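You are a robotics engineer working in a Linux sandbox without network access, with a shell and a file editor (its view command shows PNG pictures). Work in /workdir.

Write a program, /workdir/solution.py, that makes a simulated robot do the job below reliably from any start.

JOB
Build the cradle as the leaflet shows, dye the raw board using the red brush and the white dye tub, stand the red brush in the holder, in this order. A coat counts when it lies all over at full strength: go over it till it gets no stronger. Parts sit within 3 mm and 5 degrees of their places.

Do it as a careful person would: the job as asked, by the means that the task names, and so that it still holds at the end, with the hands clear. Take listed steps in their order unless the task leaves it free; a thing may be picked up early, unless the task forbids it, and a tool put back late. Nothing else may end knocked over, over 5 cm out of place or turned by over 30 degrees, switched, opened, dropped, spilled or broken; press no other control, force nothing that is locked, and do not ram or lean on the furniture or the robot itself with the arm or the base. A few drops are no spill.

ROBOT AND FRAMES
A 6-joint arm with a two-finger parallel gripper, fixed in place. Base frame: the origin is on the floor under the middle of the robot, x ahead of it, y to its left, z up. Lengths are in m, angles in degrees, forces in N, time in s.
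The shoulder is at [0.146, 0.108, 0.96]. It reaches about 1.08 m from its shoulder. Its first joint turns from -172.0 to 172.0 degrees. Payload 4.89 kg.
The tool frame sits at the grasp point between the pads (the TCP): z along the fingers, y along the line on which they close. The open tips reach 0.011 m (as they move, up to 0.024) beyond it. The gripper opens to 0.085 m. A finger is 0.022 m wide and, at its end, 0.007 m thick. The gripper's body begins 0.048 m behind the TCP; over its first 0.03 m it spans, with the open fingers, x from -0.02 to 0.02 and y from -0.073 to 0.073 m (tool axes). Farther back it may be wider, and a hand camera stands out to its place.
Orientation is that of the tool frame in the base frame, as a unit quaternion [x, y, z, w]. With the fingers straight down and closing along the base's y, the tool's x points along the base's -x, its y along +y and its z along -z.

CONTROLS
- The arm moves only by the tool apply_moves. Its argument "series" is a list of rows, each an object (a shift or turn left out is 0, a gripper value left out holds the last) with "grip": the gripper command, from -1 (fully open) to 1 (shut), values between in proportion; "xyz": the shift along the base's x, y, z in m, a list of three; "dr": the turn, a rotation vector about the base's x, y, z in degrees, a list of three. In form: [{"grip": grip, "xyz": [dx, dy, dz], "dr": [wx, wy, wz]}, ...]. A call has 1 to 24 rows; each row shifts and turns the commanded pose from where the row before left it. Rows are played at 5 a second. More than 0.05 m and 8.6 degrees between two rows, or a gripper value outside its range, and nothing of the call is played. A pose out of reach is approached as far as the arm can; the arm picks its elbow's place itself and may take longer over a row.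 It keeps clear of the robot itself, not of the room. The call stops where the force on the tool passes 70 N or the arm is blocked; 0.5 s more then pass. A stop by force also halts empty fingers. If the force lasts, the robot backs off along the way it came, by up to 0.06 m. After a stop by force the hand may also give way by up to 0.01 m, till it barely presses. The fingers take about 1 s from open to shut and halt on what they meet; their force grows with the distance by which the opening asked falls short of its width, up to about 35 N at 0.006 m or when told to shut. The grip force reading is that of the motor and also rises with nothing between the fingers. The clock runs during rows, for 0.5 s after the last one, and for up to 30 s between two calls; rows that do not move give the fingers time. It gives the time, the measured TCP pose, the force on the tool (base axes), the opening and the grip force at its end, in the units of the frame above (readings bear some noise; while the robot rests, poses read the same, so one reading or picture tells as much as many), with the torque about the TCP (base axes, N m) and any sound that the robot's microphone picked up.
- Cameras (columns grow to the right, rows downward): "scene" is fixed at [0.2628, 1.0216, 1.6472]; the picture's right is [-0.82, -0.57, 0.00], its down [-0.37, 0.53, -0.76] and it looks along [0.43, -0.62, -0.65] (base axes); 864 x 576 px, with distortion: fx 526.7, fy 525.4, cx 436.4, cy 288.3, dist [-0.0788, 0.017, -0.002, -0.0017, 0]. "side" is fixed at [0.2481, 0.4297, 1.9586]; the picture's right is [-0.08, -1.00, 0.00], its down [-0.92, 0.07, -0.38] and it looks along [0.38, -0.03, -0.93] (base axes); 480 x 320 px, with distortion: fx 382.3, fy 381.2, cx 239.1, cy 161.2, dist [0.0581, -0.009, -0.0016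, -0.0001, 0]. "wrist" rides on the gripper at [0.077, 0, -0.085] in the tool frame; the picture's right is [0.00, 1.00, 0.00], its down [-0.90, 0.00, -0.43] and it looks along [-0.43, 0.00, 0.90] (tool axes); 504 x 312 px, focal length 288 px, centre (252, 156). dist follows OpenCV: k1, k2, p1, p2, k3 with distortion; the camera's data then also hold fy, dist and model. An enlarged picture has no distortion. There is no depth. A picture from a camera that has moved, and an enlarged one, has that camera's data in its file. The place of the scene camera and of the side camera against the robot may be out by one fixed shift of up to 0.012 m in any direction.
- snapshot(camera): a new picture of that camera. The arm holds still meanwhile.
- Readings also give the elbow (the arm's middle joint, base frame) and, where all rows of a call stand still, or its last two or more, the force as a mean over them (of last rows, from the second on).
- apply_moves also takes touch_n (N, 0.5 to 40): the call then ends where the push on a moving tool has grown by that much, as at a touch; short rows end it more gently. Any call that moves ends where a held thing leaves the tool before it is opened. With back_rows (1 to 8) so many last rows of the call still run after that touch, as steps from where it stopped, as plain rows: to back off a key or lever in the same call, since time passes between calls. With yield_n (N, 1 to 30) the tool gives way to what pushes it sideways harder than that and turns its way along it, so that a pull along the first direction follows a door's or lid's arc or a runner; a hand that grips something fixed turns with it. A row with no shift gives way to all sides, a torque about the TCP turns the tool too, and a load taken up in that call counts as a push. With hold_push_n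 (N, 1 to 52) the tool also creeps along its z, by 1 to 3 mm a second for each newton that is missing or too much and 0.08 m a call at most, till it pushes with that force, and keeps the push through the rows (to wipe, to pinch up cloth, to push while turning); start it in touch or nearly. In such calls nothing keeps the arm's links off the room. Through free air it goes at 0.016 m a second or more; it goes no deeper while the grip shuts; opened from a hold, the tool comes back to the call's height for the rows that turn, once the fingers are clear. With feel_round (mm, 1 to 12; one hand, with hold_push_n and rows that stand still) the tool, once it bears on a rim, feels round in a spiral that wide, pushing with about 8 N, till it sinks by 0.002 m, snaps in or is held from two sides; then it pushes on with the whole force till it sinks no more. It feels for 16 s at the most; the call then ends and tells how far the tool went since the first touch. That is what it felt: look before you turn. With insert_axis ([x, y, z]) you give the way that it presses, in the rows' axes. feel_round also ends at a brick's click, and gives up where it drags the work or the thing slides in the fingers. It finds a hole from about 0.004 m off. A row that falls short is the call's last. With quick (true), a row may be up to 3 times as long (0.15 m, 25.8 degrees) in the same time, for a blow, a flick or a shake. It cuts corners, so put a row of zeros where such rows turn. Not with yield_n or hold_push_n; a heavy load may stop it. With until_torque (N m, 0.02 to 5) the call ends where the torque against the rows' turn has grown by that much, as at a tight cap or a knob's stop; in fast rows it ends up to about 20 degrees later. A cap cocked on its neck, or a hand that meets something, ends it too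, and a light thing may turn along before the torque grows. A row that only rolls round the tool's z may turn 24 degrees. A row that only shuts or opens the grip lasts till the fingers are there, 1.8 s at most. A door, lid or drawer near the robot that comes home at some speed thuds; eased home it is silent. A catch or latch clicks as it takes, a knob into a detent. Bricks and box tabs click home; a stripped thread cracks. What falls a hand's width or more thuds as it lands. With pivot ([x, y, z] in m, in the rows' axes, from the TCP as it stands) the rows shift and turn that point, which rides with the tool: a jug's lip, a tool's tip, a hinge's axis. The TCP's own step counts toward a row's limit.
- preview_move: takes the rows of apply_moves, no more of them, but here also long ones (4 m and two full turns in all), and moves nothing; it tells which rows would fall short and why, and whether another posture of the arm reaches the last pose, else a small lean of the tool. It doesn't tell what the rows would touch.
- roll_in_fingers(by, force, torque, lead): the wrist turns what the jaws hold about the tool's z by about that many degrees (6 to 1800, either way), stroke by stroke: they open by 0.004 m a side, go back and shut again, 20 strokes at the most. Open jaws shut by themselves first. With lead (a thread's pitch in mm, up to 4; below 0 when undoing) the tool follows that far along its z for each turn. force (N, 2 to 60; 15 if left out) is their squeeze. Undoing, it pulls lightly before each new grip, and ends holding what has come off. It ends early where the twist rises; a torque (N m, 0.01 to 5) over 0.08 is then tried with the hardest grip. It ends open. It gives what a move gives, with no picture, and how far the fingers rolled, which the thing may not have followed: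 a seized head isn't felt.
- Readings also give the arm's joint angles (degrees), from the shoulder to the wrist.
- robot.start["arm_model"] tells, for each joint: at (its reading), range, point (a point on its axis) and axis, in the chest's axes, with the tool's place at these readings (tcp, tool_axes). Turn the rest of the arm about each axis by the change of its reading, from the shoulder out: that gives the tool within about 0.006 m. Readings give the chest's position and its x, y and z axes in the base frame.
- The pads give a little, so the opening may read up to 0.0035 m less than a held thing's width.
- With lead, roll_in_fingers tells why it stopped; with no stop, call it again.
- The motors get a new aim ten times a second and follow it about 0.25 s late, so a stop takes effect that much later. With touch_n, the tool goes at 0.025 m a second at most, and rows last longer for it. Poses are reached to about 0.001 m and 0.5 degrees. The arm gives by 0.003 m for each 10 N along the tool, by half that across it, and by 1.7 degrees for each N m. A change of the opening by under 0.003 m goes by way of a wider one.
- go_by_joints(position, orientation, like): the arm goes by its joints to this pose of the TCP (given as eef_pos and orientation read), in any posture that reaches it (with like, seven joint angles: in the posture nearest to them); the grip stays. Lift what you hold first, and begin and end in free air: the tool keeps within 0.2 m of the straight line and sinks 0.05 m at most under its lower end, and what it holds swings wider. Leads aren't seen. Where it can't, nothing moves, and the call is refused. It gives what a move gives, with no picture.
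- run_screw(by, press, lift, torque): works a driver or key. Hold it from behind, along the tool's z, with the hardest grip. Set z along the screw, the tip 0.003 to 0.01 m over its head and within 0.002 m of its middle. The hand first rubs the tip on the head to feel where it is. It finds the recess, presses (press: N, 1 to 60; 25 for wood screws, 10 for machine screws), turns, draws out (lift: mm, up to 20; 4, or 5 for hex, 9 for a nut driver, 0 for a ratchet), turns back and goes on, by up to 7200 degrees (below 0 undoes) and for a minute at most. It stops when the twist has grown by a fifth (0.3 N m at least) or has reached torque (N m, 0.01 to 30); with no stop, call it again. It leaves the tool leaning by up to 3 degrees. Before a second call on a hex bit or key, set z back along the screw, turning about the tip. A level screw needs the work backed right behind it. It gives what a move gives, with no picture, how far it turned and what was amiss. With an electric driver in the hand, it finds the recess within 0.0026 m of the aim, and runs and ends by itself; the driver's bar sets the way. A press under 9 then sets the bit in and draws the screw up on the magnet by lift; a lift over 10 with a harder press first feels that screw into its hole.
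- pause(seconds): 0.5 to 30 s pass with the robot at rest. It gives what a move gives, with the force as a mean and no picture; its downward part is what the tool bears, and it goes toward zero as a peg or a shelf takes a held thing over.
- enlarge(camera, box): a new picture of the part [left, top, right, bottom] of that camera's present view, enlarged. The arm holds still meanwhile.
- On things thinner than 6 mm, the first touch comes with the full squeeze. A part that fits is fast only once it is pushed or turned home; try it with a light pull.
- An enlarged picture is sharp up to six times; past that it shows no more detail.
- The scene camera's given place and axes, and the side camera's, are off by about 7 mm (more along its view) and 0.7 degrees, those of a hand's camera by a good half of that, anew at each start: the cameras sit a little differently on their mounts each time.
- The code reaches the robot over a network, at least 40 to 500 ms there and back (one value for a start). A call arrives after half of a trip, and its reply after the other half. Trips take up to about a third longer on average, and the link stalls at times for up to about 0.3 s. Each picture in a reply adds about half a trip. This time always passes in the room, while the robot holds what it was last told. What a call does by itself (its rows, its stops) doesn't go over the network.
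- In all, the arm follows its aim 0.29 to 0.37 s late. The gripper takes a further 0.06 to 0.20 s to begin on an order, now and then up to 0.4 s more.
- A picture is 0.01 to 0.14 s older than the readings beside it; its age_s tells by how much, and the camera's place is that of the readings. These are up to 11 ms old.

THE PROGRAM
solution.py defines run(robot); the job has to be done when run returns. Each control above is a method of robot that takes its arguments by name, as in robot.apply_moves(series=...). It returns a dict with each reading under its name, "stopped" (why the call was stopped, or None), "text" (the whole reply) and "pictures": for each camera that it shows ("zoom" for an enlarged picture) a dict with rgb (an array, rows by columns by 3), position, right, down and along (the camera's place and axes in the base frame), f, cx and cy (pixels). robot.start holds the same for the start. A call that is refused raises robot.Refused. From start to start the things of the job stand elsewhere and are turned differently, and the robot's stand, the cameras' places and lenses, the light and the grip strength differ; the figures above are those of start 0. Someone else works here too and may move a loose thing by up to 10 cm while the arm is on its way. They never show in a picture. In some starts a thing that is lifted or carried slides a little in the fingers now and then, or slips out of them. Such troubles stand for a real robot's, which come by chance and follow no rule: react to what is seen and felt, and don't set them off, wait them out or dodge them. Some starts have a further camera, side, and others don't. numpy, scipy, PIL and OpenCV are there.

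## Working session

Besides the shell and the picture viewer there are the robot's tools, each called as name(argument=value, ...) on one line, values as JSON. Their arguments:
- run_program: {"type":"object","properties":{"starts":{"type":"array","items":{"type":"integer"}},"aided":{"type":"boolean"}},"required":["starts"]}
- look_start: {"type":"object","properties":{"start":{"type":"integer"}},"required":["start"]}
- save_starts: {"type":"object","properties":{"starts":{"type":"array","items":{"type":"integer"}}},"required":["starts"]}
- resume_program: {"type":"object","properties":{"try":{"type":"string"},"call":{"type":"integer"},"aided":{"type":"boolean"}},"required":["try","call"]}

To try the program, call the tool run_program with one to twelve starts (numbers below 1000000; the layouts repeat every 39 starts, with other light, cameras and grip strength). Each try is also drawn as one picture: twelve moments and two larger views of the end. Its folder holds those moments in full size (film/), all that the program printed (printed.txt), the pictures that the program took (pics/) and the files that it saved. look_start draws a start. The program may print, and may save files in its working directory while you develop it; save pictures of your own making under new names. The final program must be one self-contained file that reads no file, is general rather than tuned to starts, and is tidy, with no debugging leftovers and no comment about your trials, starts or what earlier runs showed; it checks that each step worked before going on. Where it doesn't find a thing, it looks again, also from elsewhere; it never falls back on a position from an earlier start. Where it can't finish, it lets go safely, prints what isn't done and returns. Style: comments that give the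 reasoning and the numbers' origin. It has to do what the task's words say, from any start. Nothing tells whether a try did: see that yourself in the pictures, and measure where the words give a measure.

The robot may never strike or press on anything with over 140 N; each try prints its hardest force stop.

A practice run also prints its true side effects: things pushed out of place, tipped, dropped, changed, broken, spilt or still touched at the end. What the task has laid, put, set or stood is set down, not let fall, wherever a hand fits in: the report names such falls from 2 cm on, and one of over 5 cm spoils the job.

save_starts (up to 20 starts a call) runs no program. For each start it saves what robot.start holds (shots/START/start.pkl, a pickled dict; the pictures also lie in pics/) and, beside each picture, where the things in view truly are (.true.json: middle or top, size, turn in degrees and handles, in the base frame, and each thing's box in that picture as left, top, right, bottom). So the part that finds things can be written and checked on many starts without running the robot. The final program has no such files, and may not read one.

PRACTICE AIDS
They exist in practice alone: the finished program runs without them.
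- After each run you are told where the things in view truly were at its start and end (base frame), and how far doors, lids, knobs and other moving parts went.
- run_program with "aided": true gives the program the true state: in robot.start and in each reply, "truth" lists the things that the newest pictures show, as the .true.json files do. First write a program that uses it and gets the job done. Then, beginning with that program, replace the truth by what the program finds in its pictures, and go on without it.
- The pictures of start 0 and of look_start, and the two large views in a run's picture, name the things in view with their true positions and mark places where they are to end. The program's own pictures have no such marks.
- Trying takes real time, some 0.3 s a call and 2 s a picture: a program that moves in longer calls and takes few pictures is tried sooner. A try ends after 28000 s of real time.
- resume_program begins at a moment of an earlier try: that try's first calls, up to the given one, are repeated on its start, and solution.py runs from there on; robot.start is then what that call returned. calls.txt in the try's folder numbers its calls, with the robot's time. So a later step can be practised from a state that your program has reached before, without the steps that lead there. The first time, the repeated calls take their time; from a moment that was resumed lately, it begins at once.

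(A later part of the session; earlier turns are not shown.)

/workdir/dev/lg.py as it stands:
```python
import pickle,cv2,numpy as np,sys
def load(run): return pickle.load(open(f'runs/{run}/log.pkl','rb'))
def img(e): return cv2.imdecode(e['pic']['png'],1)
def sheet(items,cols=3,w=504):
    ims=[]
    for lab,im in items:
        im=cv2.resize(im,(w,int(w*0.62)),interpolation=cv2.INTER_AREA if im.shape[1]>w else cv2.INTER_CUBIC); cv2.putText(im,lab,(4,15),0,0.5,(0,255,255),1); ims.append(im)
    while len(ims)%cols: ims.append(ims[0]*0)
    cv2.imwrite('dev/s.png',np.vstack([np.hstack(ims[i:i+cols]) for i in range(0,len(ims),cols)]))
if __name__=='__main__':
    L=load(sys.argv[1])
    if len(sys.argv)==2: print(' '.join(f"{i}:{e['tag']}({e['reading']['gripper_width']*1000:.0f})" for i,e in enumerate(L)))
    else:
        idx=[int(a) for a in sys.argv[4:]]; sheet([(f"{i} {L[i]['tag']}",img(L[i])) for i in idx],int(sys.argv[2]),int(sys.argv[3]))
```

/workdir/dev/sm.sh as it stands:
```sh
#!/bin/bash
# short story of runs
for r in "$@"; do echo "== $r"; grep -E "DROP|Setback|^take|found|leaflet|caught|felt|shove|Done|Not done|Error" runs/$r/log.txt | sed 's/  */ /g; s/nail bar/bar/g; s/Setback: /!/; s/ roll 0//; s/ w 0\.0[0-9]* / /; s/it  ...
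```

run_program(starts=[1004,1020,1021,1022,1023,1024,1025,1026,1027,1028,1029,1030], aided=true)

```text
start 1004: the program ran to its end; ended at 788 s after 424 calls; force stops 0; side effects: none; picture: runs/054_start1004/film.png
truly, at the start (base frame, m): notched bearer middle [0.668, 0.597, 0.812], turned -90.0 degrees; short nail bar middle [0.77, -0.138, 0.818], turned -110.0 degrees; notched bearer middle [0.713, 0.6, 0.812], turned -92.0 degrees; short nail bar middle [0.697, -0.015, 0.818], turned 149.0 degrees; raw board middle [0.666, 0.304, 0.808], turned -91.0 degrees; red brush middle [0.828, -0.015, 0.886], turned -90.0 degrees; white dye tub middle [0.836, 0.088, 0.828], turned 158.0 degrees; holder top [0.828, -0.015, 0.804], turned -90.0 degrees
truly, at the end (base frame, m): notched bearer middle [0.847, 0.29, 0.821], turned -90.0 degrees; short nail bar middle [0.805, 0.195, 0.838], turned -90.0 degrees; notched bearer middle [0.763, 0.29, 0.821], turned -90.0 degrees; short nail bar middle [0.805, 0.386, 0.838], turned -90.0 degrees; raw board middle [0.805, 0.289, 0.864], turned -90.0 degrees; red brush middle [0.829, -0.011, 0.887], turned -90.0 degrees; white dye tub middle [0.836, 0.088, 0.828], turned 158.0 degrees; holder top [0.828, -0.015, 0.804], turned -90.0 degrees
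Done: cradle built, board dyed, brush in its holder. | setbacks 0

start 1020: the program ran to its end; ended at 529 s after 265 calls; force stops 0; side effects: none; picture: runs/054_start1020/film.png
truly, at the start (base frame, m): notched bearer middle [0.602, 0.459, 0.812], turned -88.0 degrees; short nail bar middle [0.766, -0.074, 0.818], turned -7.0 degrees; notched bearer middle [0.656, 0.448, 0.812], turned -91.0 degrees; short nail bar middle [0.627, -0.128, 0.818], turned 78.0 degrees; raw board middle [0.612, 0.165, 0.808], turned 84.0 degrees; red brush middle [0.778, -0.165, 0.886], turned -90.0 degrees; white dye tub middle [0.789, -0.271, 0.828], turned 77.0 degrees; holder top [0.778, -0.165, 0.804], turned -90.0 degrees
truly, at the end (base frame, m): notched bearer middle [0.797, 0.14, 0.821], turned -90.0 degrees; short nail bar middle [0.754, 0.235, 0.838], turned -90.0 degrees; notched bearer middle [0.713, 0.14, 0.821], turned -90.0 degrees; short nail bar middle [0.627, -0.128, 0.818], turned 78.0 degrees; raw board middle [0.612, 0.165, 0.808], turned 84.0 degrees; red brush middle [0.778, -0.165, 0.886], turned -90.0 degrees; white dye tub middle [0.789, -0.271, 0.828], turned 77.0 degrees; holder top [0.778, -0.165, 0.804], turned -90.0 degrees; paper-wrapped board middle [1.052, 0.362, 0.815], turned -90.0 degrees; nail cradle leaflet middle [0.755, 0.508, 0.947], turned -90.0 degrees; small pigeonhole drawer middle [1.09, 0.149, 0.857], turned -1.0 degrees; small framed panel middle [1.13, 0.275, 0.892], turned -94.0 degrees; small pigeonhole drawer middle [1.1, 0.39, 0.857], turned -178.0 degrees; stained dye brush middle [1.134, -0.019, 0.809], turned -2.0 degrees
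Not done: the cradle is not complete; the coat is not known to be at full strength; the brush is not | setbacks 60

start 1021: the program ran to its end; ended at 917 s after 410 calls; force stops 0; side effects: none; picture: runs/054_start1021/film.png
truly, at the start (base frame, m): notched bearer middle [0.736, 0.455, 0.812], turned -92.0 degrees; short nail bar middle [0.749, -0.088, 0.818], turned 4.0 degrees; notched bearer middle [0.813, 0.525, 0.812], turned -90.0 degrees; short nail bar middle [0.826, -0.123, 0.818], turned 157.0 degrees; raw board middle [0.77, 0.171, 0.808], turned -86.0 degrees; red brush middle [0.928, -0.115, 0.886], turned -90.0 degrees; white dye tub middle [0.945, -0.025, 0.828], turned -80.0 degrees; holder top [0.928, -0.115, 0.804], turned -90.0 degrees
truly, at the end (base frame, m): notched bearer middle [0.863, 0.189, 0.821], turned -90.0 degrees; short nail bar middle [0.906, 0.285, 0.838], turned -90.0 degrees; notched bearer middle [0.947, 0.19, 0.821], turned -90.0 degrees; short nail bar middle [0.905, 0.094, 0.838], turned -90.0 degrees; raw board middle [0.905, 0.19, 0.864], turned -90.0 degrees; red brush middle [0.927, -0.116, 0.886], turned -90.0 degrees; white dye tub middle [0.945, -0.025, 0.828], turned -80.0 degrees; holder top [0.928, -0.115, 0.804], turned -90.0 degrees
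Done: cradle built, board dyed, brush in its holder. | setbacks 0

start 1022: the program ran to its end; ended at 802 s after 412 calls; force stops 0; side effects: none; picture: runs/054_start1022/film.png
truly, at the start (base frame, m): notched bearer middle [0.647, 0.383, 0.812], turned -92.0 degrees; short nail bar middle [0.694, -0.258, 0.818], turned 6.0 degrees; notched bearer middle [0.709, 0.481, 0.812], turned -95.0 degrees; short nail bar middle [0.682, -0.099, 0.818], turned 17.0 degrees; raw board middle [0.67, 0.124, 0.808], turned 93.0 degrees; red brush middle [0.828, -0.165, 0.886], turned -90.0 degrees; white dye tub middle [0.835, -0.065, 0.828], turned 82.0 degrees; holder top [0.828, -0.165, 0.804], turned -90.0 degrees
truly, at the end (base frame, m): notched bearer middle [0.763, 0.14, 0.821], turned -90.0 degrees; short nail bar middle [0.806, 0.235, 0.838], turned -90.0 degrees; notched bearer middle [0.847, 0.14, 0.821], turned -90.0 degrees; short nail bar middle [0.805, 0.045, 0.838], turned -90.0 degrees; raw board middle [0.804, 0.14, 0.864], turned 90.0 degrees; red brush middle [0.828, -0.165, 0.886], turned -90.0 degrees; white dye tub middle [0.835, -0.065, 0.828], turned 82.0 degrees; holder top [0.828, -0.165, 0.804], turned -90.0 degrees
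Done: cradle built, board dyed, brush in its holder. | setbacks 0

start 1023: the program ran to its end; ended at 1092 s after 488 calls; force stops 0; side effects: none; picture: runs/054_start1023/film.png
truly, at the start (base frame, m): notched bearer middle [0.66, 0.572, 0.812], turned -91.0 degrees; short nail bar middle [0.653, -0.024, 0.818], turned 177.0 degrees; notched bearer middle [0.709, 0.555, 0.812], turned -89.0 degrees; short nail bar middle [0.731, 0.023, 0.818], turned -14.0 degrees; raw board middle [0.646, 0.216, 0.808], turned -90.0 degrees; red brush middle [0.828, -0.065, 0.886], turned -90.0 degrees; white dye tub middle [0.841, 0.051, 0.828], turned -77.0 degrees; holder top [0.828, -0.065, 0.804], turned -90.0 degrees
truly, at the end (base frame, m): notched bearer middle [0.847, 0.24, 0.821], turned -90.0 degrees; short nail bar middle [0.805, 0.335, 0.838], turned -90.0 degrees; notched bearer middle [0.763, 0.24, 0.821], turned -90.0 degrees; short nail bar middle [0.805, 0.145, 0.838], turned -90.0 degrees; raw board middle [0.805, 0.24, 0.864], turned -90.0 degrees; red brush middle [0.826, -0.064, 0.886], turned -90.0 degrees; white dye tub middle [0.841, 0.051, 0.828], turned -77.0 degrees; holder top [0.828, -0.065, 0.804], turned -90.0 degrees
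Done: cradle built, board dyed, brush in its holder. | setbacks 1

start 1024: the program ran to its end; ended at 732 s after 424 calls; force stops 0; side effects: none; picture: runs/054_start1024/film.png
truly, at the start (base frame, m): notched bearer middle [0.693, 0.364, 0.812], turned -96.0 degrees; short nail bar middle [0.733, -0.15, 0.818], turned -5.0 degrees; notched bearer middle [0.757, 0.459, 0.812], turned -86.0 degrees; short nail bar middle [0.794, -0.286, 0.818], turned 176.0 degrees; raw board middle [0.729, 0.104, 0.808], turned -91.0 degrees; red brush middle [0.878, -0.165, 0.886], turned -90.0 degrees; white dye tub middle [0.881, -0.058, 0.828], turned -77.0 degrees; holder top [0.878, -0.165, 0.804], turned -90.0 degrees
truly, at the end (base frame, m): notched bearer middle [0.897, 0.14, 0.821], turned -90.0 degrees; short nail bar middle [0.856, 0.235, 0.838], turned -90.0 degrees; notched bearer middle [0.813, 0.14, 0.821], turned -90.0 degrees; short nail bar middle [0.855, 0.045, 0.838], turned -90.0 degrees; raw board middle [0.855, 0.14, 0.864], turned -90.0 degrees; red brush middle [0.877, -0.164, 0.886], turned -90.0 degrees; white dye tub middle [0.881, -0.058, 0.828], turned -77.0 degrees; holder top [0.878, -0.165, 0.804], turned -90.0 degrees
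Done: cradle built, board dyed, brush in its holder. | setbacks 0

start 1025: the program ran to its end; ended at 707 s after 394 calls; force stops 0; side effects: none; picture: runs/054_start1025/film.png
truly, at the start (base frame, m): notched bearer middle [0.706, 0.603, 0.812], turned -92.0 degrees; short nail bar middle [0.833, -0.112, 0.818], turned 47.0 degrees; notched bearer middle [0.776, 0.616, 0.812], turned -85.0 degrees; short nail bar middle [0.747, 0.05, 0.818], turned -62.0 degrees; raw board middle [0.716, 0.276, 0.808], turned -91.0 degrees; red brush middle [0.878, -0.015, 0.886], turned -90.0 degrees; white dye tub middle [0.894, 0.086, 0.828], turned -93.0 degrees; holder top [0.878, -0.015, 0.804], turned -90.0 degrees
truly, at the end (base frame, m): notched bearer middle [0.897, 0.29, 0.821], turned -90.0 degrees; short nail bar middle [0.855, 0.195, 0.838], turned -90.0 degrees; notched bearer middle [0.813, 0.29, 0.821], turned -90.0 degrees; short nail bar middle [0.854, 0.385, 0.838], turned -90.0 degrees; raw board middle [0.855, 0.29, 0.864], turned -90.0 degrees; red brush middle [0.878, -0.014, 0.886], turned -90.0 degrees; white dye tub middle [0.894, 0.086, 0.828], turned -93.0 degrees; holder top [0.878, -0.015, 0.804], turned -90.0 degrees
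Done: cradle built, board dyed, brush in its holder. | setbacks 0

start 1026: the program ran to its end; ended at 1637 s after 822 calls; force stops 0; side effects: np brush is still touched; picture: runs/054_start1026/film.png
truly, at the start (base frame, m): notched bearer middle [0.754, 0.478, 0.812], turned -97.0 degrees; short nail bar middle [0.748, -0.188, 0.818], turned 10.0 degrees; notched bearer middle [0.815, 0.482, 0.812], turned -87.0 degrees; short nail bar middle [0.846, -0.145, 0.818], turned -142.0 degrees; raw board middle [0.78, 0.075, 0.808], turned -69.0 degrees; red brush middle [0.928, -0.115, 0.886], turned -90.0 degrees; white dye tub middle [0.768, 0.265, 0.828], turned 169.0 degrees; holder top [0.928, -0.115, 0.804], turned -90.0 degrees
truly, at the end (base frame, m): notched bearer middle [0.947, 0.19, 0.821], turned -90.0 degrees; short nail bar middle [0.906, 0.096, 0.838], turned -90.0 degrees; notched bearer middle [0.863, 0.19, 0.821], turned -90.0 degrees; short nail bar middle [0.905, 0.286, 0.838], turned -90.0 degrees; raw board middle [0.906, 0.19, 0.864], turned -90.0 degrees; red brush middle [0.872, 0.191, 0.977], turned -90.0 degrees; white dye tub middle [0.768, 0.265, 0.828], turned 169.0 degrees; holder top [0.928, -0.115, 0.804], turned -90.0 degrees; nail cradle leaflet middle [0.931, 0.55, 0.947], turned -90.0 degrees; small pigeonhole drawer middle [1.24, 0.199, 0.857], turned -1.0 degrees
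KeyboardInterrupt: dev time limit | setbacks 7

start 1027: the program ran to its end; ended at 938 s after 410 calls; force stops 0; side effects: none; picture: runs/054_start1027/film.png
truly, at the start (base frame, m): notched bearer middle [0.694, 0.438, 0.812], turned -90.0 degrees; short nail bar middle [0.738, -0.044, 0.818], turned 23.0 degrees; notched bearer middle [0.745, 0.465, 0.812], turned -88.0 degrees; short nail bar middle [0.852, -0.068, 0.818], turned -4.0 degrees; raw board middle [0.72, 0.169, 0.808], turned 80.0 degrees; red brush middle [0.878, -0.165, 0.886], turned -90.0 degrees; white dye tub middle [0.785, -0.279, 0.828], turned 81.0 degrees; holder top [0.878, -0.165, 0.804], turned -90.0 degrees
truly, at the end (base frame, m): notched bearer middle [0.897, 0.14, 0.821], turned -90.0 degrees; short nail bar middle [0.855, 0.235, 0.838], turned -90.0 degrees; notched bearer middle [0.813, 0.14, 0.821], turned -90.0 degrees; short nail bar middle [0.855, 0.045, 0.838], turned -90.0 degrees; raw board middle [0.855, 0.141, 0.864], turned 90.0 degrees; red brush middle [0.878, -0.165, 0.886], turned -90.0 degrees; white dye tub middle [0.785, -0.279, 0.828], turned 81.0 degrees; holder top [0.878, -0.165, 0.804], turned -90.0 degrees
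Done: cradle built, board dyed, brush in its holder. | setbacks 0

start 1028: the program ran to its end; ended at 756 s after 418 calls; force stops 0; side effects: none; picture: runs/054_start1028/film.png
truly, at the start (base frame, m): notched bearer middle [0.7, 0.588, 0.812], turned 85.0 degrees; short nail bar middle [0.767, -0.106, 0.818], turned -153.0 degrees; notched bearer middle [0.76, 0.592, 0.812], turned -92.0 degrees; short nail bar middle [0.731, 0.105, 0.818], turned 17.0 degrees; raw board middle [0.724, 0.311, 0.808], turned -85.0 degrees; red brush middle [0.878, -0.015, 0.886], turned -90.0 degrees; white dye tub middle [0.844, 0.099, 0.828], turned -178.0 degrees; holder top [0.878, -0.015, 0.804], turned -90.0 degrees
truly, at the end (base frame, m): notched bearer middle [0.897, 0.29, 0.821], turned 90.0 degrees; short nail bar middle [0.855, 0.385, 0.838], turned -90.0 degrees; notched bearer middle [0.813, 0.29, 0.821], turned -90.0 degrees; short nail bar middle [0.855, 0.194, 0.838], turned -90.0 degrees; raw board middle [0.855, 0.291, 0.864], turned -90.0 degrees; red brush middle [0.877, -0.014, 0.886], turned -90.0 degrees; white dye tub middle [0.844, 0.099, 0.828], turned -178.0 degrees; holder top [0.878, -0.015, 0.804], turned -90.0 degrees
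Done: cradle built, board dyed, brush in its holder. | setbacks 0

start 1029: the program ran to its end; ended at 776 s after 427 calls; force stops 0; side effects: none; picture: runs/054_start1029/film.png
truly, at the start (base frame, m): notched bearer middle [0.705, 0.511, 0.812], turned -86.0 degrees; short nail bar middle [0.718, -0.114, 0.818], turned 2.0 degrees; notched bearer middle [0.759, 0.477, 0.812], turned -88.0 degrees; short nail bar middle [0.809, -0.138, 0.818], turned -177.0 degrees; raw board middle [0.702, 0.216, 0.808], turned -84.0 degrees; red brush middle [0.878, -0.115, 0.886], turned -90.0 degrees; white dye tub middle [0.9, -0.013, 0.828], turned -2.0 degrees; holder top [0.878, -0.115, 0.804], turned -90.0 degrees
truly, at the end (base frame, m): notched bearer middle [0.897, 0.19, 0.821], turned -90.0 degrees; short nail bar middle [0.854, 0.286, 0.838], turned -90.0 degrees; notched bearer middle [0.813, 0.19, 0.821], turned -90.0 degrees; short nail bar middle [0.854, 0.095, 0.838], turned -90.0 degrees; raw board middle [0.855, 0.19, 0.864], turned -90.0 degrees; red brush middle [0.878, -0.119, 0.886], turned -90.0 degrees; white dye tub middle [0.9, -0.013, 0.828], turned -2.0 degrees; holder top [0.878, -0.115, 0.804], turned -90.0 degrees
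Done: cradle built, board dyed, brush in its holder. | setbacks 0

start 1030: the program ran to its end; ended at 822 s after 430 calls; force stops 0; side effects: none; picture: runs/054_start1030/film.png
truly, at the start (base frame, m): notched bearer middle [0.742, 0.391, 0.812], turned -94.0 degrees; short nail bar middle [0.742, -0.204, 0.818], turned 157.0 degrees; notched bearer middle [0.81, 0.455, 0.812], turned 83.0 degrees; short nail bar middle [0.852, -0.126, 0.818], turned -18.0 degrees; raw board middle [0.763, 0.123, 0.808], turned -109.0 degrees; red brush middle [0.928, -0.215, 0.886], turned -90.0 degrees; white dye tub middle [0.864, -0.338, 0.828], turned 52.0 degrees; holder top [0.928, -0.215, 0.804], turned -90.0 degrees
truly, at the end (base frame, m): notched bearer middle [0.947, 0.09, 0.821], turned -90.0 degrees; short nail bar middle [0.906, 0.185, 0.838], turned -90.0 degrees; notched bearer middle [0.863, 0.09, 0.821], turned 90.0 degrees; short nail bar middle [0.905, -0.006, 0.838], turned -90.0 degrees; raw board middle [0.906, 0.09, 0.864], turned -90.0 degrees; red brush middle [0.929, -0.215, 0.886], turned -90.0 degrees; white dye tub middle [0.864, -0.338, 0.828], turned 52.0 degrees; holder top [0.928, -0.215, 0.804], turned -90.0 degrees
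Done: cradle built, board dyed, brush in its holder. | setbacks 1
```

```bash
cd /workdir && cut -c1-160 runs/054_start1020/log.txt | sed -n '10,70p' | uniq -c | head -60; echo; cut -c1-160 runs/054_start1026/log.txt | grep -n -m1 "take red"; W=120 N=60 dev/sm.sh 054_start1026 054_start1023 054_start1030
```

```text
      1    nail bar [-214.3  -11.1    0. ] 83.3 err [ 1.  -0.3 -1.3] yaw 0.3
      1 take bearer t=39.4 cost 0.6 roll 0 w 0.024 at [-4.  0. 29.] z [ 0.01 -0.26 -0.97]
      1    sight #8/1 q0.93 bearer err [ 1.5 -0.1 -1.3] yaw -0.0
      1    sight #9/1 q0.84 bearer err [ 1.1 -0.8 -1.3] yaw 0.0
      1    hold #10 q0.96 moved [-0.3  0.9  0.5] [ 0.  -0.5 -0. ] bearer err [ 0.6  1.  -0.6] yaw -0.4
      1    hold #11 q0.94 moved [ 0.   0.  -0.4] [-0.   0.4  0.1] bearer err [ 0.9  0.8 -1.4] yaw 0.3
      1    pressed left 0.3 off [0.3 0.5] F [-0.79 -0.5   3.54]
      1    seat True left 0.3 F [-0.79 -0.5   3.54]
      1    sight #12/1 q0.95 bearer err [ 1.3 -0.1 -1.3] yaw -0.1
      1 take bearer t=122.3 cost 4.7 roll 5 w 0.024 at [16.  0. 27.] z [ 0.  0. -1.]
      1    sight #13/1 q0.93 bearer err [ 1.6 -0.4 -1.3] yaw -0.1
      1    sight #14/1 q0.85 bearer err [ 2.  -0.5 -1.3] yaw -0.1
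      1    hold #15 q0.94 moved [-0.   1.  -0.2] [ 0.  -0.1  0.1] bearer err [ 1.6 -0.1 -2.1] yaw 0.0 tilt 5/4
      1    hold #16 q0.96 moved [0.5 0.7 1. ] [-0.  -0.7 -0.1] bearer err [ 1.8 -0.3 -0.9] yaw 0.0
      1    pressed left 1.2 off [ 0.4 -0.6] F [-0.23  0.26  2.4 ]
      1    seat True left 1.2 F [-0.23  0.26  2.4 ]
      1    sight #17/1 q0.94 bearer err [ 0.7  0.1 -1.3] yaw 0.0
      1    staged 7.2 [-260.  120.    0.]
      1    staged 7.0 [-200.    0.    0.]
      1 take nail bar t=204.5 cost 7.4 roll 0 w 0.030 at [68.  0. 32.] z [-0.03 -0.26 -0.97]
      1    sight #18/1 q0.98 nail bar err [ 0.8 -0.1 -1.3] yaw 0.1
      1    sight #19/1 q0.96 nail bar err [ 1.1 -0.4 -1.3] yaw 0.2
      1    hold #20 q0.97 moved [-0.5 -0.7  0.2] [ 0.   0.2 -0.1] nail bar err [ 0.8  0.4 -0.9] yaw -0.2
      1    hold #21 q0.95 moved [0.9 0.7 0.8] [ 0.  -0.3 -0. ] nail bar err [1.  0.3 0. ] yaw -0.0
      1    pressed left 3.5 off [ 0.3 -0.3] F [-0.78  0.27  6.09]
      1    felt False at [-2.  -0.3  0.2] in 93s F [8.1 3.6 2.8]
      1    seat False left 3.7 F [8.1 3.6 2.8]
      1    hold #22 q0.95 moved [ 0.3  0.  -0.4] [ 0. -0. -0.] nail bar err [ 1.2 -0.2 -0.2] yaw -0.4 tilt 0/1
      1    pressed left 3.0 off [-0.3  0.3] F [ 0.33 -0.08  4.56]
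      1    felt False at [-1.2  0.5  0.6] in 89s F [11.   2.2  2.7]
      1    seat False left 3.6 F [11.   2.2  2.7]
      1 Setback: the nail bar would not go into its place
     29 Setback: found no clear route

120:take red brush t=1325.1 cost 0.3 roll 0 w 0.012 at [50. -2.  6.] z [ 0.43  0.01 -0.9 ]
== 054_start1026
 leaflet [361.5 34.2 0. ] -90.6 
take bearer t=34.4 cost 0.8 at [ 6. 0. 29.] z [ 0.05 0.42 -0.91]
take bearer t=94.1 cost 0.7 at [ 2. 0. 28.] z [-0.01 0.17 -0.98]
!slip
 found q0.88 [0.81 0.481 0.8 ] bearer err [-0.7 -0.2 -0. ] yaw 0.4
take bearer t=162.3 cost 0.6 at [ 2. 0. 28.] z [-0.01 0.17 -0.98]
 felt True at [ 0.8 0.1 -4.5] in 3s
take bar t=225.1 cost 3.1 at [-20. 0. 28.] z [ 0.35 -0.45 -0.82]
take bar t=289.8 cost 0.8 at [-0. 0. 26.] z [-0. 0. -1.]
!slip
!did not find the bar again
 found q0.82 [0.768 0.265 0.8 ] white dye tub err [ 0.2 0.1 -0. ]
!did not find the bar again
 found q0.84 [0.768 0.265 0.8 ] white dye tub err [ 0.1 0.2 -0. ]
!did not find the bar again
 found q0.83 [0.768 0.265 0.8 ] white dye tub err [ 0.1 0.1 -0. ]
!did not find the bar again
 found q0.86 [0.768 0.265 0.8 ] white dye tub err [ 0.1 0.1 -0. ]
 found q0.82 [ 0.773 -0.165 0.815] bar err [-1.2 0.3 -0.1] yaw -179.9 tilt 90/90
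take bar t=942.7 cost 5.0 at [-70. -13. 9.] z [ 0.49 0.51 -0.71]
!slip
 found q0.86 [ 0.818 -0.165 0.815] bar err [-0.9 0.4 -0.1] yaw -180.0 tilt 90/90
take bar t=1004.0 cost 5.7 at [-72. -10. 9.] z [ 0.58 0.64 -0.5 ]
take bar t=1073.8 cost 1.4 at [-7. 0. 29.] z [ 0.61 -0.62 -0.5 ]
 felt False at [-2.1 -0.6 0.5] in 76s
take board t=1245.4 cost 0.6 at [ 1. 0. 23.] z [ 0.03 -0.08 -1. ]
take red brush t=1325.1 cost 0.3 at [50. -2. 6.] z [ 0.43 0.01 -0.9 ]
== 054_start1023
 leaflet [369.9 55.2 0. ] -92.5 
take bearer t=40.1 cost 1.9 at [ 4. 0. 29.] z [ 0. 0.26 -0.97]
!the bearer lies otherwise than was planned for
take bearer t=75.1 cost 0.9 at [ 4. 0. 29.] z [ 0. 0.26 -0.97]
take bearer t=153.8 cost 3.4 roll 5 at [-4. 0. 29.] z [ 0. -0.26 -0.97]
take bar t=222.8 cost 3.8 at [-22. 0. 27.] z [-0.04 -0.71 -0.71]
take bar t=287.9 cost 0.7 at [-0. 0. 26.] z [ 0. 0. -1.]
take board t=358.1 cost 0.5 at [-0. 0. 22.] z [ 0. 0. -1.]
take red brush t=451.7 cost 0.9 at [ 56. -18. 6.] z [ 0.58 -0.01 -0.81]
Done: cradle built, board dyed, brush in its holder.
== 054_start1030
 leaflet [360.9 34.7 0. ] -90.5 
take bearer t=34.4 cost 0.6 at [ 2. 0. 28.] z [ 0.01 0.17 -0.98]
take bearer t=102.3 cost 0.5 at [-0. 0. 27.] z [-0. -0. -1.]
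take bar t=159.1 cost 3.7 at [-19. 0. 29.] z [-0.19 -0.46 -0.87]
take bar t=217.3 cost 0.7 at [-0. 0. 26.] z [ 0. 0. -1.]
take board t=276.4 cost 0.6 at [-0. 0. 22.] z [ 0. 0. -1.]
!slip
 found q0.79 [0.797 0.089 0.8 ] board err [0.9 1.4 0.5] yaw -0.0
take board t=334.4 cost 4.0 roll -5 at [-0. 0. 26.] z [-0. 0. -1.]
take red brush t=408.0 cost 0.3 at [50. -2. 6.] z [ 0.43 0.01 -0.9 ]
Done: cradle built, board dyed, brush in its holder.
```

```bash
cd /workdir && cat dev/src/40_plan.py
```

```text
# ---------------------------------------------------------------- planning
HOVER = 0.05  # the open hand comes in this far above a grasp: over the tallest part (36 mm)
LIFT = 0.022  # parts are carried low, so that one that slips has little way to fall
PLAY = 0.010  # the fingers come down this much wider than what they take


def about_length(shape, angle):
    """A turn of a shape about its own long axis."""
    return shape.middle @ pose(turn=(angle, 0, 0)) @ inv(shape.middle)


def lowest(solid):
    return (solid[..., 2, 3] - abs(solid[..., 2, :3]).sum(-1)).min(-1)


def highest(solid):
    return (solid[..., 2, 3] + abs(solid[..., 2, :3]).sum(-1)).max(-1)


def squared(frame):
    """The pose, turned about its origin till its most upright axis is quite upright."""
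    up = frame[2, :3]
    axis = frame[:3, abs(up).argmax()] * np.sign(up[abs(up).argmax()])
    turn = Rotation.align_vectors([(0, 0, 1)], [axis])[0].as_rotvec(degrees=True)
    return pose(frame[:3, 3], turn) @ pose(-frame[:3, 3]) @ frame


def levelled(thing):
    """The thing's pose, squared about its middle."""
    return squared(thing.frame @ thing.shape.middle) @ inv(thing.shape.middle)


def resting(shape, frame, level):
    """The pose, raised or lowered till the shape touches that level."""
    return raised(frame, level - lowest(frame @ shape.hull))


def backed(tools, distance):
    """Tool poses drawn back as steeply as they can be without a pad brushing what lies between the fingers."""
    across = tools[..., :3, 1]
    return pose(distance * unit((0, 0, 1) - across * across[..., 2:])) @ tools


def hovering(tools, top=0):
    """The poses over grasps at which the fingertips are clear of a part that reaches up to `top`."""
    return backed(tools, np.maximum(HOVER, top - tools[..., 2, 3:] + 0.036))


def holds(shape):
    """Where a shape can be gripped: from which of its long faces, its width and height there, and where along it."""
    for face in range(4):
        places = [(shape.size[1:], np.linspace(-1, 1, 9) * shape.size[0] / 4)]
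        if shape is BAR:  # between the bearers or outside them; from the side, past the nails
            places = [(shape.size[1:], np.array([-60, 60] if face % 2 else [-64, -12, -8, -4, 0, 4, 8, 12, 64]) * MM)]
        if shape is BRUSH:  # on its handle or, to get it out of a corner, on its ferrule or the bristles' root
            places = [((0.016, 0.012), np.array([25, 35, 45, 55, 68]) * MM),
                      ((0.027, 0.012), np.array([-30, -40, -50, -60]) * MM)]
        for section, offsets in places:
            yield face, *(section[::-1] if face % 2 else section), offsets


class Grasp:
    """The tool's pose in a part's frame, the width between the pads, and what speaks against it."""

    def __init__(self, frame=None, width=0, cost=np.inf, roll=0):
        self.frame, self.width, self.cost, self.roll = frame, width, cost, roll


class Planner:
    """Chooses grasps, viewpoints and routes that the arm reaches and that touch nothing."""

    def __init__(self, arm, eye):
        self.arm, self.eye = arm, eye
        self.things = []
        self.failed = []  # tool poses at which a grasp did not come off
        self.fixtures = self.ground = self.keep_out = boxes((0, 2000, -2000, 2000, 0, 1))
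        self.origin, self.bench, self.front = np.eye(4), 0.0, 0.0

    def lay_out(self, plate):
        """Takes the plate's frame (y toward the robot) for the bench's.

        The fingertips work 3 mm over bench and plate, so as obstacles these lie 10 mm too low.
        Behind the plate lie a wrapped board and a slat, and behind those all sorts of taller things.
        """
        self.origin, self.bench = plate, plate[2, 3]
        self.ground = plate @ np.concatenate([boxes((-1500, 1000, -1000, 300, -100, 0)), PLATE.solid])
        clutter = plate @ boxes((-103, 1000, -1000, -95, 0, 32), (-1500, -103, -1000, -112, 0, 35))
        self.fixtures = np.concatenate([raised(self.ground, -0.010), clutter])
        self.keep_out = plate @ boxes((-1500, 1000, -1000, -230, 0, 150))

    def obstacles(self, *without):
        hulls = [thing.hull for thing in self.things if thing not in without]
        return np.concatenate([self.fixtures, self.keep_out] + hulls)

    def room(self, tools, moving, obstacles):
        """Clearance at each tool pose, of the boxes that ride with it and of the forearm's end."""
        tools = np.reshape(tools, (-1, 4, 4))
        joint = np.tile(boxes((-65, 65) * 3), (len(tools), 1, 1))
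        joint[:, :3, 3] = self.arm.posture(tools)[1] + self.arm.shoulder
        placed = np.concatenate([tools[:, None] @ moving, joint[:, None]], axis=1)
        return gaps(placed.reshape(-1, 4, 4), obstacles).reshape(len(tools), -1).min(1)

    @staticmethod
    def detours(start, end):
        """Ways between two poses: straight, or higher up and nearer to the robot, turning early, late or evenly."""
        a, b = start[:3, 3], end[:3, 3]
        yield [start, end]
        for rise, back in itertools.product((0, 0.01, 0.02, 0.035, 0.05, 0.08, 0.12, 0.2, 0.3),
                                            (0, 0.02, 0.04, 0.07, 0.11, 0.22)):
            z = max(a[2], b[2]) + rise
            for xa, xb in np.array([(a[0], b[0]), (a[0], a[0]), (b[0], b[0])]) - back:
                up, above, early, late = start.copy(), end.copy(), end.copy(), start.copy()
                up[:3, 3] = early[:3, 3] = xa, a[1], z
                above[:3, 3] = late[:3, 3] = xb, b[1], z
                yield from ([start, up, above, end], [start, early, above, end], [start, up, late, end],
                            [start, up, early, above, end], [start, up, late, above, end])

    def drawback(self, way, load):
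        """What speaks against a way. A load is kept low, back from the bench's edge and off the tub."""
        path = apply(np.array(way), np.zeros(3) if load is None else load)
        legs = np.linalg.norm(np.diff(path, axis=0), axis=1)
        cost = legs.sum() + 3 * path[1:, 2].max()
        if load is None:
            return cost
        outward = apply(inv(self.origin), path) @ (0, 1, 0.4)  # the higher a fall, the farther it may bounce
        tub = next(thing for thing in self.things if thing.shape is TUB)
        over_tub = np.linalg.norm(np.linspace(path[:-1], path[1:], 20)[..., :2] - tub.place[:2], axis=2) < 0.065
        near_edge = outward.max() - max(self.front - 0.04, outward[0], outward[-1])
        return cost + 50 * max(near_edge, 0) + 4 * over_tub.mean(0) @ legs

    def route(self, end, moving, obstacles, load=None):
        """Poses from here to `end` on the best way that keeps clear; `load` is a held thing's middle (tool frame)."""
        start = self.arm.tool
        a, b = start[:3, 3], end[:3, 3]
        options = [(0.02 * len(way) + self.drawback(way, load), way) for way in self.detours(start, end)]
        at_ends = self.room([start, end], moving, obstacles)
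        reach = min(0.008, self.arm.spare_reach([start, end]).min() - MM)
        least, best = np.inf, None
        for cost, way in sorted(options, key=lambda option: option[0]):
            if cost >= least:
                break
            fine = np.array([t for p, q in zip(way, way[1:]) for t in self.arm.line(p, q, 0.015)])
            # Between the corners, a load that is held off its middle swings wide as the hand turns.
            cost = max(cost, 0.02 * len(way) + self.drawback([start, *fine], load))
            if cost >= least or self.arm.spare_reach(fine).min() < reach:
                continue
            # 16 mm cover the drift and a slide in the fingers; close to the ends less has to do.
            from_ends = np.linalg.norm(fine[:, None, :3, 3] - [a, b], axis=2)
            wanted = np.minimum((at_ends - MM + 0.1 * from_ends).min(1), 0.016)
            room = self.room(fine, moving, obstacles)
            short = max((wanted - room).max(), 0)
            cost += (short / 0.010) ** 2
            if cost < least and short < 0.010 and room.min() > min(0.002, at_ends.min() - MM):
                least, best = cost, way
        if best is None:
            raise NoWay("found no clear route")
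        step = ROW_SHIFT if load is None else 0.03
        # A still row at each corner lets the arm catch up with its aim.
        return [t for p, q in zip(best, best[1:]) for t in self.arm.line(p, q, step) + [q]]

    def viewpoint(self, target, distance, yaw, moving, tilt=(0, 0)):
        """A tool pose whose camera looks at `target`.

        The view is straight down (or tilted as asked) where the arm can; else it leans toward the robot.
        """
        ray = self.eye.mount[:3, :3] @ unit(np.array([0, -0.05, 1]))  # a little clear of the fingers
        upright = pose(turn=(0, np.degrees(np.arctan2(-ray[0], ray[2])), 0)) @ DOWN
        outward = unit((target - self.arm.shoulder) * (1, 1, 0))
        options = sorted(itertools.product(range(0, 51, 5), (0, -15, 15, -30, 30, -60, 60, -90, 90), (1, 1.25, 1.6)),
                         key=lambda o: o[0] + abs(o[1]) / 2 + 60 * (o[2] - 1))
        for lean, spin, farther in options:
            tool = (pose(target, lean * np.cross((0, 0, -1), outward)) @ pose(turn=(*tilt, 0))
                    @ flat((0, 0, 0), yaw + spin) @ upright @ pose(-self.eye.mount[:3, 3] - ray * distance * farther))
            if self.arm.spare_reach(tool)[0] > 0.02 and self.room(tool, moving, self.obstacles())[0] > 0.025:
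                return tool
        raise NoWay("found no place to look from")

    @functools.cache
    def grasps(self, shape, rolled=False):
        """For each of a shape's holds: the width across it, the grasps there, and their costs.

        Either the pads' middle lies on the part's axis or, for a part that lies on something, their lowest corner
        stays 3 or 7 mm over its far face, or 10 mm to pass over the plate's edge. The pads need 5 mm of its side;
        those of a rolled hand have to get past its middle, or they squeeze it out.
        """
        families = []
        for face, width, height, offsets in holds(shape):
            tip = fingertip(width)
            toward = pose((0, 0, shape.size[2] / 2), (90 * face, 0, 0))
            shortfalls = [(short, cost) for short, cost in ((0.003, 0.5), (0.007, 2), (0.0105, 4))
                          if short < (height / 2 if rolled else height - 0.0049)]
            frames, costs = [], []
            for side, lean in itertools.product((0, 180), range(-75, 76, 5)):
                sin, cos = np.sin(np.radians(lean)), np.cos(np.radians(lean))
                turn = flat((0, 0, 0), side) @ pose(turn=(0, lean, 0)) @ DOWN
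                deepest = tip * cos + 0.011 * abs(sin) - height / 2
                for above, past, cost in [(0.005 * cos, 0.005, 0)] + [(deepest + s, 0.014, c) for s, c in shortfalls]:
                    for offset in offsets:
                        frames.append(toward @ pose((offset - past * turn[0, 2], 0, above)) @ turn)
                        costs.append(cost + (abs(offset - 0.045) / 0.03 + (75 - abs(lean)) / 50 + (width > 0.015)
                                             if shape is BRUSH else abs(offset) / 0.03 + (lean / 45) ** 2))
            frames = np.array(frames)
            # A slide along the part shows only if the camera sees one of its cross edges, and not end-on.
            # That matters little for the board, which has nothing to fit into.
            normals = shape.edges[:, 1:3]
            across = (abs(normals @ toward[:3, 1]).max(1) < 0.5) & ((normals @ toward[:3, 2]).max(1) > 0.5)
            seen = np.array([apply(camera, shape.edges[across, 0]) for camera in inv(frames @ self.eye.mount)])
            down, far = seen[..., 1] / seen[..., 2], seen[..., 2]
            in_view = ((down > -0.46) & (down < 0.3) & (far < (0.25 if shape is BRUSH else 0.16))).any(1)
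            in_view &= np.linalg.norm((inv(shape.middle) @ frames @ self.eye.mount)[:, 1:3, 3], axis=1) > 0.05
            hand = hand_boxes(width + PLAY)
            clear = gaps((frames[:, None] @ hand).reshape(-1, 4, 4), shape.hull).reshape(len(frames), -1).min(1)
            keep = clear > (0.003 if shape is not BRUSH else -0.001)
            families.append((width, frames[keep], (np.array(costs) + 4 * ~in_view * (shape is not BOARD))[keep]))
        return families

    def strain(self, tools, opening, obstacles, top=0, steep=0.45):
        """Cost of working at these poses, and of hovering over them: it grows as clearance or reach run short."""
        hand, above = hand_boxes(opening), hovering(tools, top)
        reach = np.minimum(self.arm.spare_reach(tools), self.arm.spare_reach(above))
        cost = np.full(len(tools), np.inf)
        usable = (lowest(tools[:, None] @ hand) > self.bench + 0.0015) & (reach > 0.003) & (tools[:, 2, 2] < -steep)
        if usable.any():
            usable[usable] = self.room(tools[usable], hand, self.ground[1:]) > 0.0015
        if usable.any():
            room = np.min([self.room(poses[usable], hand, obstacles) for poses in (tools, above)], axis=0)
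            cost[usable] = np.where(room > MM, np.maximum(0.010 - room, 0) / 0.003, np.inf)
        return cost + np.maximum(0.02 - reach, 0) / 0.006

    def ways_to_take(self, part, frame, rolled=True):
        """The grasps that are possible with the part at that pose, cheapest first.

        Where the knuckles need room, as beside the leaflet, the hand may come down rolled about the
        part's length; the part turns flush with the pads as they shut, the brush's round handle most easily.
        """
        found, step, top = [], 15 if part.shape is BRUSH else 5, highest(frame @ part.shape.hull)
        for rolls in ((0, -1, 1), (-2, 2, -3, 3)) if rolled else ((0,),):
            for roll, width, frames, costs in ((k, *way) for k in rolls for way in self.grasps(part.shape, k != 0)):
                tools = frame @ about_length(part.shape, step * roll) @ frames
                total = costs + abs(roll) / 0.6 + self.strain(tools, width + PLAY, self.obstacles(part), top)
                # Pads that shut from above and below would lever a leaning part, and with it what it leans on.
                total += 5 * tools[:, 2, 1] ** 2
                total += 2 * sum((abs(tools - tool) < (0.2, 0.2, 0.2, 0.012)).all((1, 2)) for tool in self.failed)
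                found += [Grasp(frames[i], width, total[i], step * roll) for i in np.nonzero(np.isfinite(total))[0]]
            if found:
                break
        return sorted(found, key=lambda grasp: grasp.cost)

    def best_for(self, part, grasps, goals):
        """The cheapest of the grasps once holding the part at each of the goals is counted in."""
        best = Grasp()
        for width in {grasp.width for grasp in grasps}:
            group = [grasp for grasp in grasps if grasp.width == width]
            frames = np.array([grasp.frame for grasp in group])
            strains = [self.strain(goal @ frames, width + PLAY, self.obstacles(part), highest(goal @ part.shape.hull))
                       for goal in goals]
            total = np.array([grasp.cost for grasp in group]) + np.mean(strains, axis=0)
            total += np.linalg.norm(turn_of(goals[0] @ inv(part.frame))) / 360  # the less turning the better
            if total.min() < best.cost:
                chosen = group[np.argmin(total)]
                best = Grasp(chosen.frame, width, total.min(), chosen.roll)
        return best

    def from_edge(self, solid):
        return self.front - apply(inv(self.origin) @ solid, CORNERS)[..., 1].max()

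    def spots(self, part, rests, toward):
        """Free places on the bench for a part, in any of those postures, the nearest on the way first."""
        shape, obstacles = part.shape, self.obstacles(part)[1:]
        grid = [(u, v, 0) for u in np.arange(-0.5, 0.45, 0.03) for v in np.arange(-0.03, self.front, 0.03)]
        places = apply(self.origin, grid)
        way = np.linalg.norm(places - part.place, axis=1) + 0.5 * np.linalg.norm(places - toward, axis=1)
        for place in places[np.argsort(way)]:
            for yaw, rest in itertools.product(range(0, 360, 45), rests):
                spot = resting(shape, flat(place, yaw_of(self.origin) + yaw) @ rest @ inv(shape.middle), self.bench)
                if self.from_edge(spot @ shape.hull) > 0.015 and gaps(spot @ shape.hull, obstacles).min() > 0.02:
                    yield spot

    def by_way_of(self, part, grasps, goals):
        """A grasp and a place to set the part down, from which a second grasp takes it to one of the goals.

        A part that lies on the wrong face has to stand on its end in between: the hand can turn it
        by a quarter about the line between the pads, but not about its length. The brush is laid down.
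        """
        rests, toward, aims = [np.eye(4)], goals[0][:3, 3], [(goal, 0) for goal in goals]
        if part.shape is BRUSH:
            rests = [pose(turn=(roll, 0, 0)) for roll in range(0, 360, 90)]
        elif part.frame[2, 2] < 0.7:  # if need be, it may take a third grasp, after it was laid on its right face
            aims += [(spot, 10) for spot in itertools.islice(self.spots(part, rests, toward), 0, 60, 5)]
            rests = rests + [pose(turn=(0, 90, 0)), pose(turn=(0, -90, 0))]
        rests = [rest for rest in rests if any((rest @ grasp.frame)[2, 2] < -0.45 for grasp in grasps)]
        best, best_spot, tried = Grasp(), None, 0
        for spot in itertools.islice(self.spots(part, rests, toward), 400):
            first = self.best_for(part, grasps, [spot])
            if first.cost + 1 < best.cost:
                onward = self.ways_to_take(part, spot, rolled=False)
                first.cost += min(extra + self.best_for(part, onward, [aim]).cost
                                  for aim, extra in aims if first.cost + extra < best.cost)
                tried += 1
                if first.cost < best.cost:
                    best, best_spot = first, spot
            if best.cost < grasps[0].cost + 3 + tried / 4:  # the longer the search, the less choosy
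                break
        return best, best_spot

    def way_to_slide(self, part):
        """What to slide, with the shut fingers at which pose and by what shift, so that the part can be gripped."""
        beside = [thing for thing in self.things if thing.shape in (BEARER, BAR, BOARD) and thing is not part
                  and lowest(thing.hull) < self.bench + 0.004 and gaps(thing.hull, part.hull).min() < 0.02]
        ways = len(self.ways_to_take(part, part.frame, rolled=False))  # none of them will do
        for length, mover, heading in itertools.product((0.02, 0.04, 0.08, 0.13), [part] + beside, range(0, 360, 45)):
            start, obstacles = mover.frame, self.obstacles(mover)
            shift = pose(apply(flat((0, 0, 0), yaw_of(start) + heading), (length, 0, 0)))
            room = [gaps(pose(s * shift[:3, 3]) @ mover.hull, np.concatenate([obstacles[2:], self.ground[1:]])).min()
                    for s in np.linspace(0, 1, 8)]
            overhangs = self.from_edge(shift @ mover.hull) < min(self.from_edge(mover.hull), 0.005)
            if min(room) < min(room[0], 0) - MM or overhangs:
                continue
            mover.frame = shift @ start
            still_leans = mover is part and room[-1] < 0.002
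            helps = len(self.ways_to_take(part, part.frame if still_leans else levelled(part), rolled=False)) > 2 * ways
            mover.frame = start
            for roll in (0, 15, -15) if helps else ():
                _, frames, costs = zip(*self.grasps(mover.shape))
                ridge = pose((0, 0, highest(mover.hull) - mover.centre[2])) @ levelled(mover) @ mover.shape.middle
                tools = ridge @ pose(turn=(roll, 0, 0)) @ inv(ridge) @ levelled(mover) @ np.concatenate(frames)
                tools[:, 2, 3] += highest(mover.hull) - lowest(tools[:, None] @ hand_boxes(0))
                costs = np.concatenate(costs) + sum(self.strain(at, 0, obstacles) for at in (tools, shift @ tools))
                if np.isfinite(costs.min()):
                    return mover, tools[costs.argmin()], shift
        raise NoWay(f"found no way to get at the {part.shape.name}")
```

```bash
cd /workdir && head -3 runs/054_start1020/log.txt; tail -5 runs/054_start1020/log.txt | cut -c1-250; tail -32 runs/054_start1020/calls.txt | cut -c1-130 | awk 'NR%3==0'; ls runs/054_start1020/film; python3 - <<'EOF'
import sys; sys.path[:0]=['dev']
import lg,cv2,glob
L=lg.load('054_start1020')
F=sorted(glob.glob('runs/054_start1020/film/*'))
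lg.sheet([(str(i),lg.img(L[i])) for i in (19,21,22)]+[(f[-12:],cv2.imread(f)) for f in F[-5:-2]],3,640)
EOF
```

```text
survey [0.756  0.1399 0.7987] 89.95 cam [-5.2  0.2 -1.6] [ 0.15 -0.06 -0.45] front 0.19 
   leaflet [369.2  60.9   0. ] -90.9  
   holder [-304.9  -23.1    0. ] -179.9  
Setback: found no clear route
Setback: found no clear route
Setback: found no clear route
Setback: found no clear route
Not done: the cradle is not complete; the coat is not known to be at full strength; the brush is not in the holder; the hand may not be clear: found no clear route
236 446.9 s apply_moves
239 451.4 s apply_moves
242 455.9 s apply_moves
245 460.2 s apply_moves
248 464.6 s apply_moves
251 469.2 s apply_moves
254 473.5 s apply_moves
257 478.3 s apply_moves
260 487.3 s apply_moves
263 524.9 s apply_moves
00_0s.png
01_31s.png
02_65s.png
03_82s.png
04_107s.png
05_140s.png
06_175s.png
07_240s.png
08_298s.png
09_351s.png
10_434s.png
11_529s.png
```

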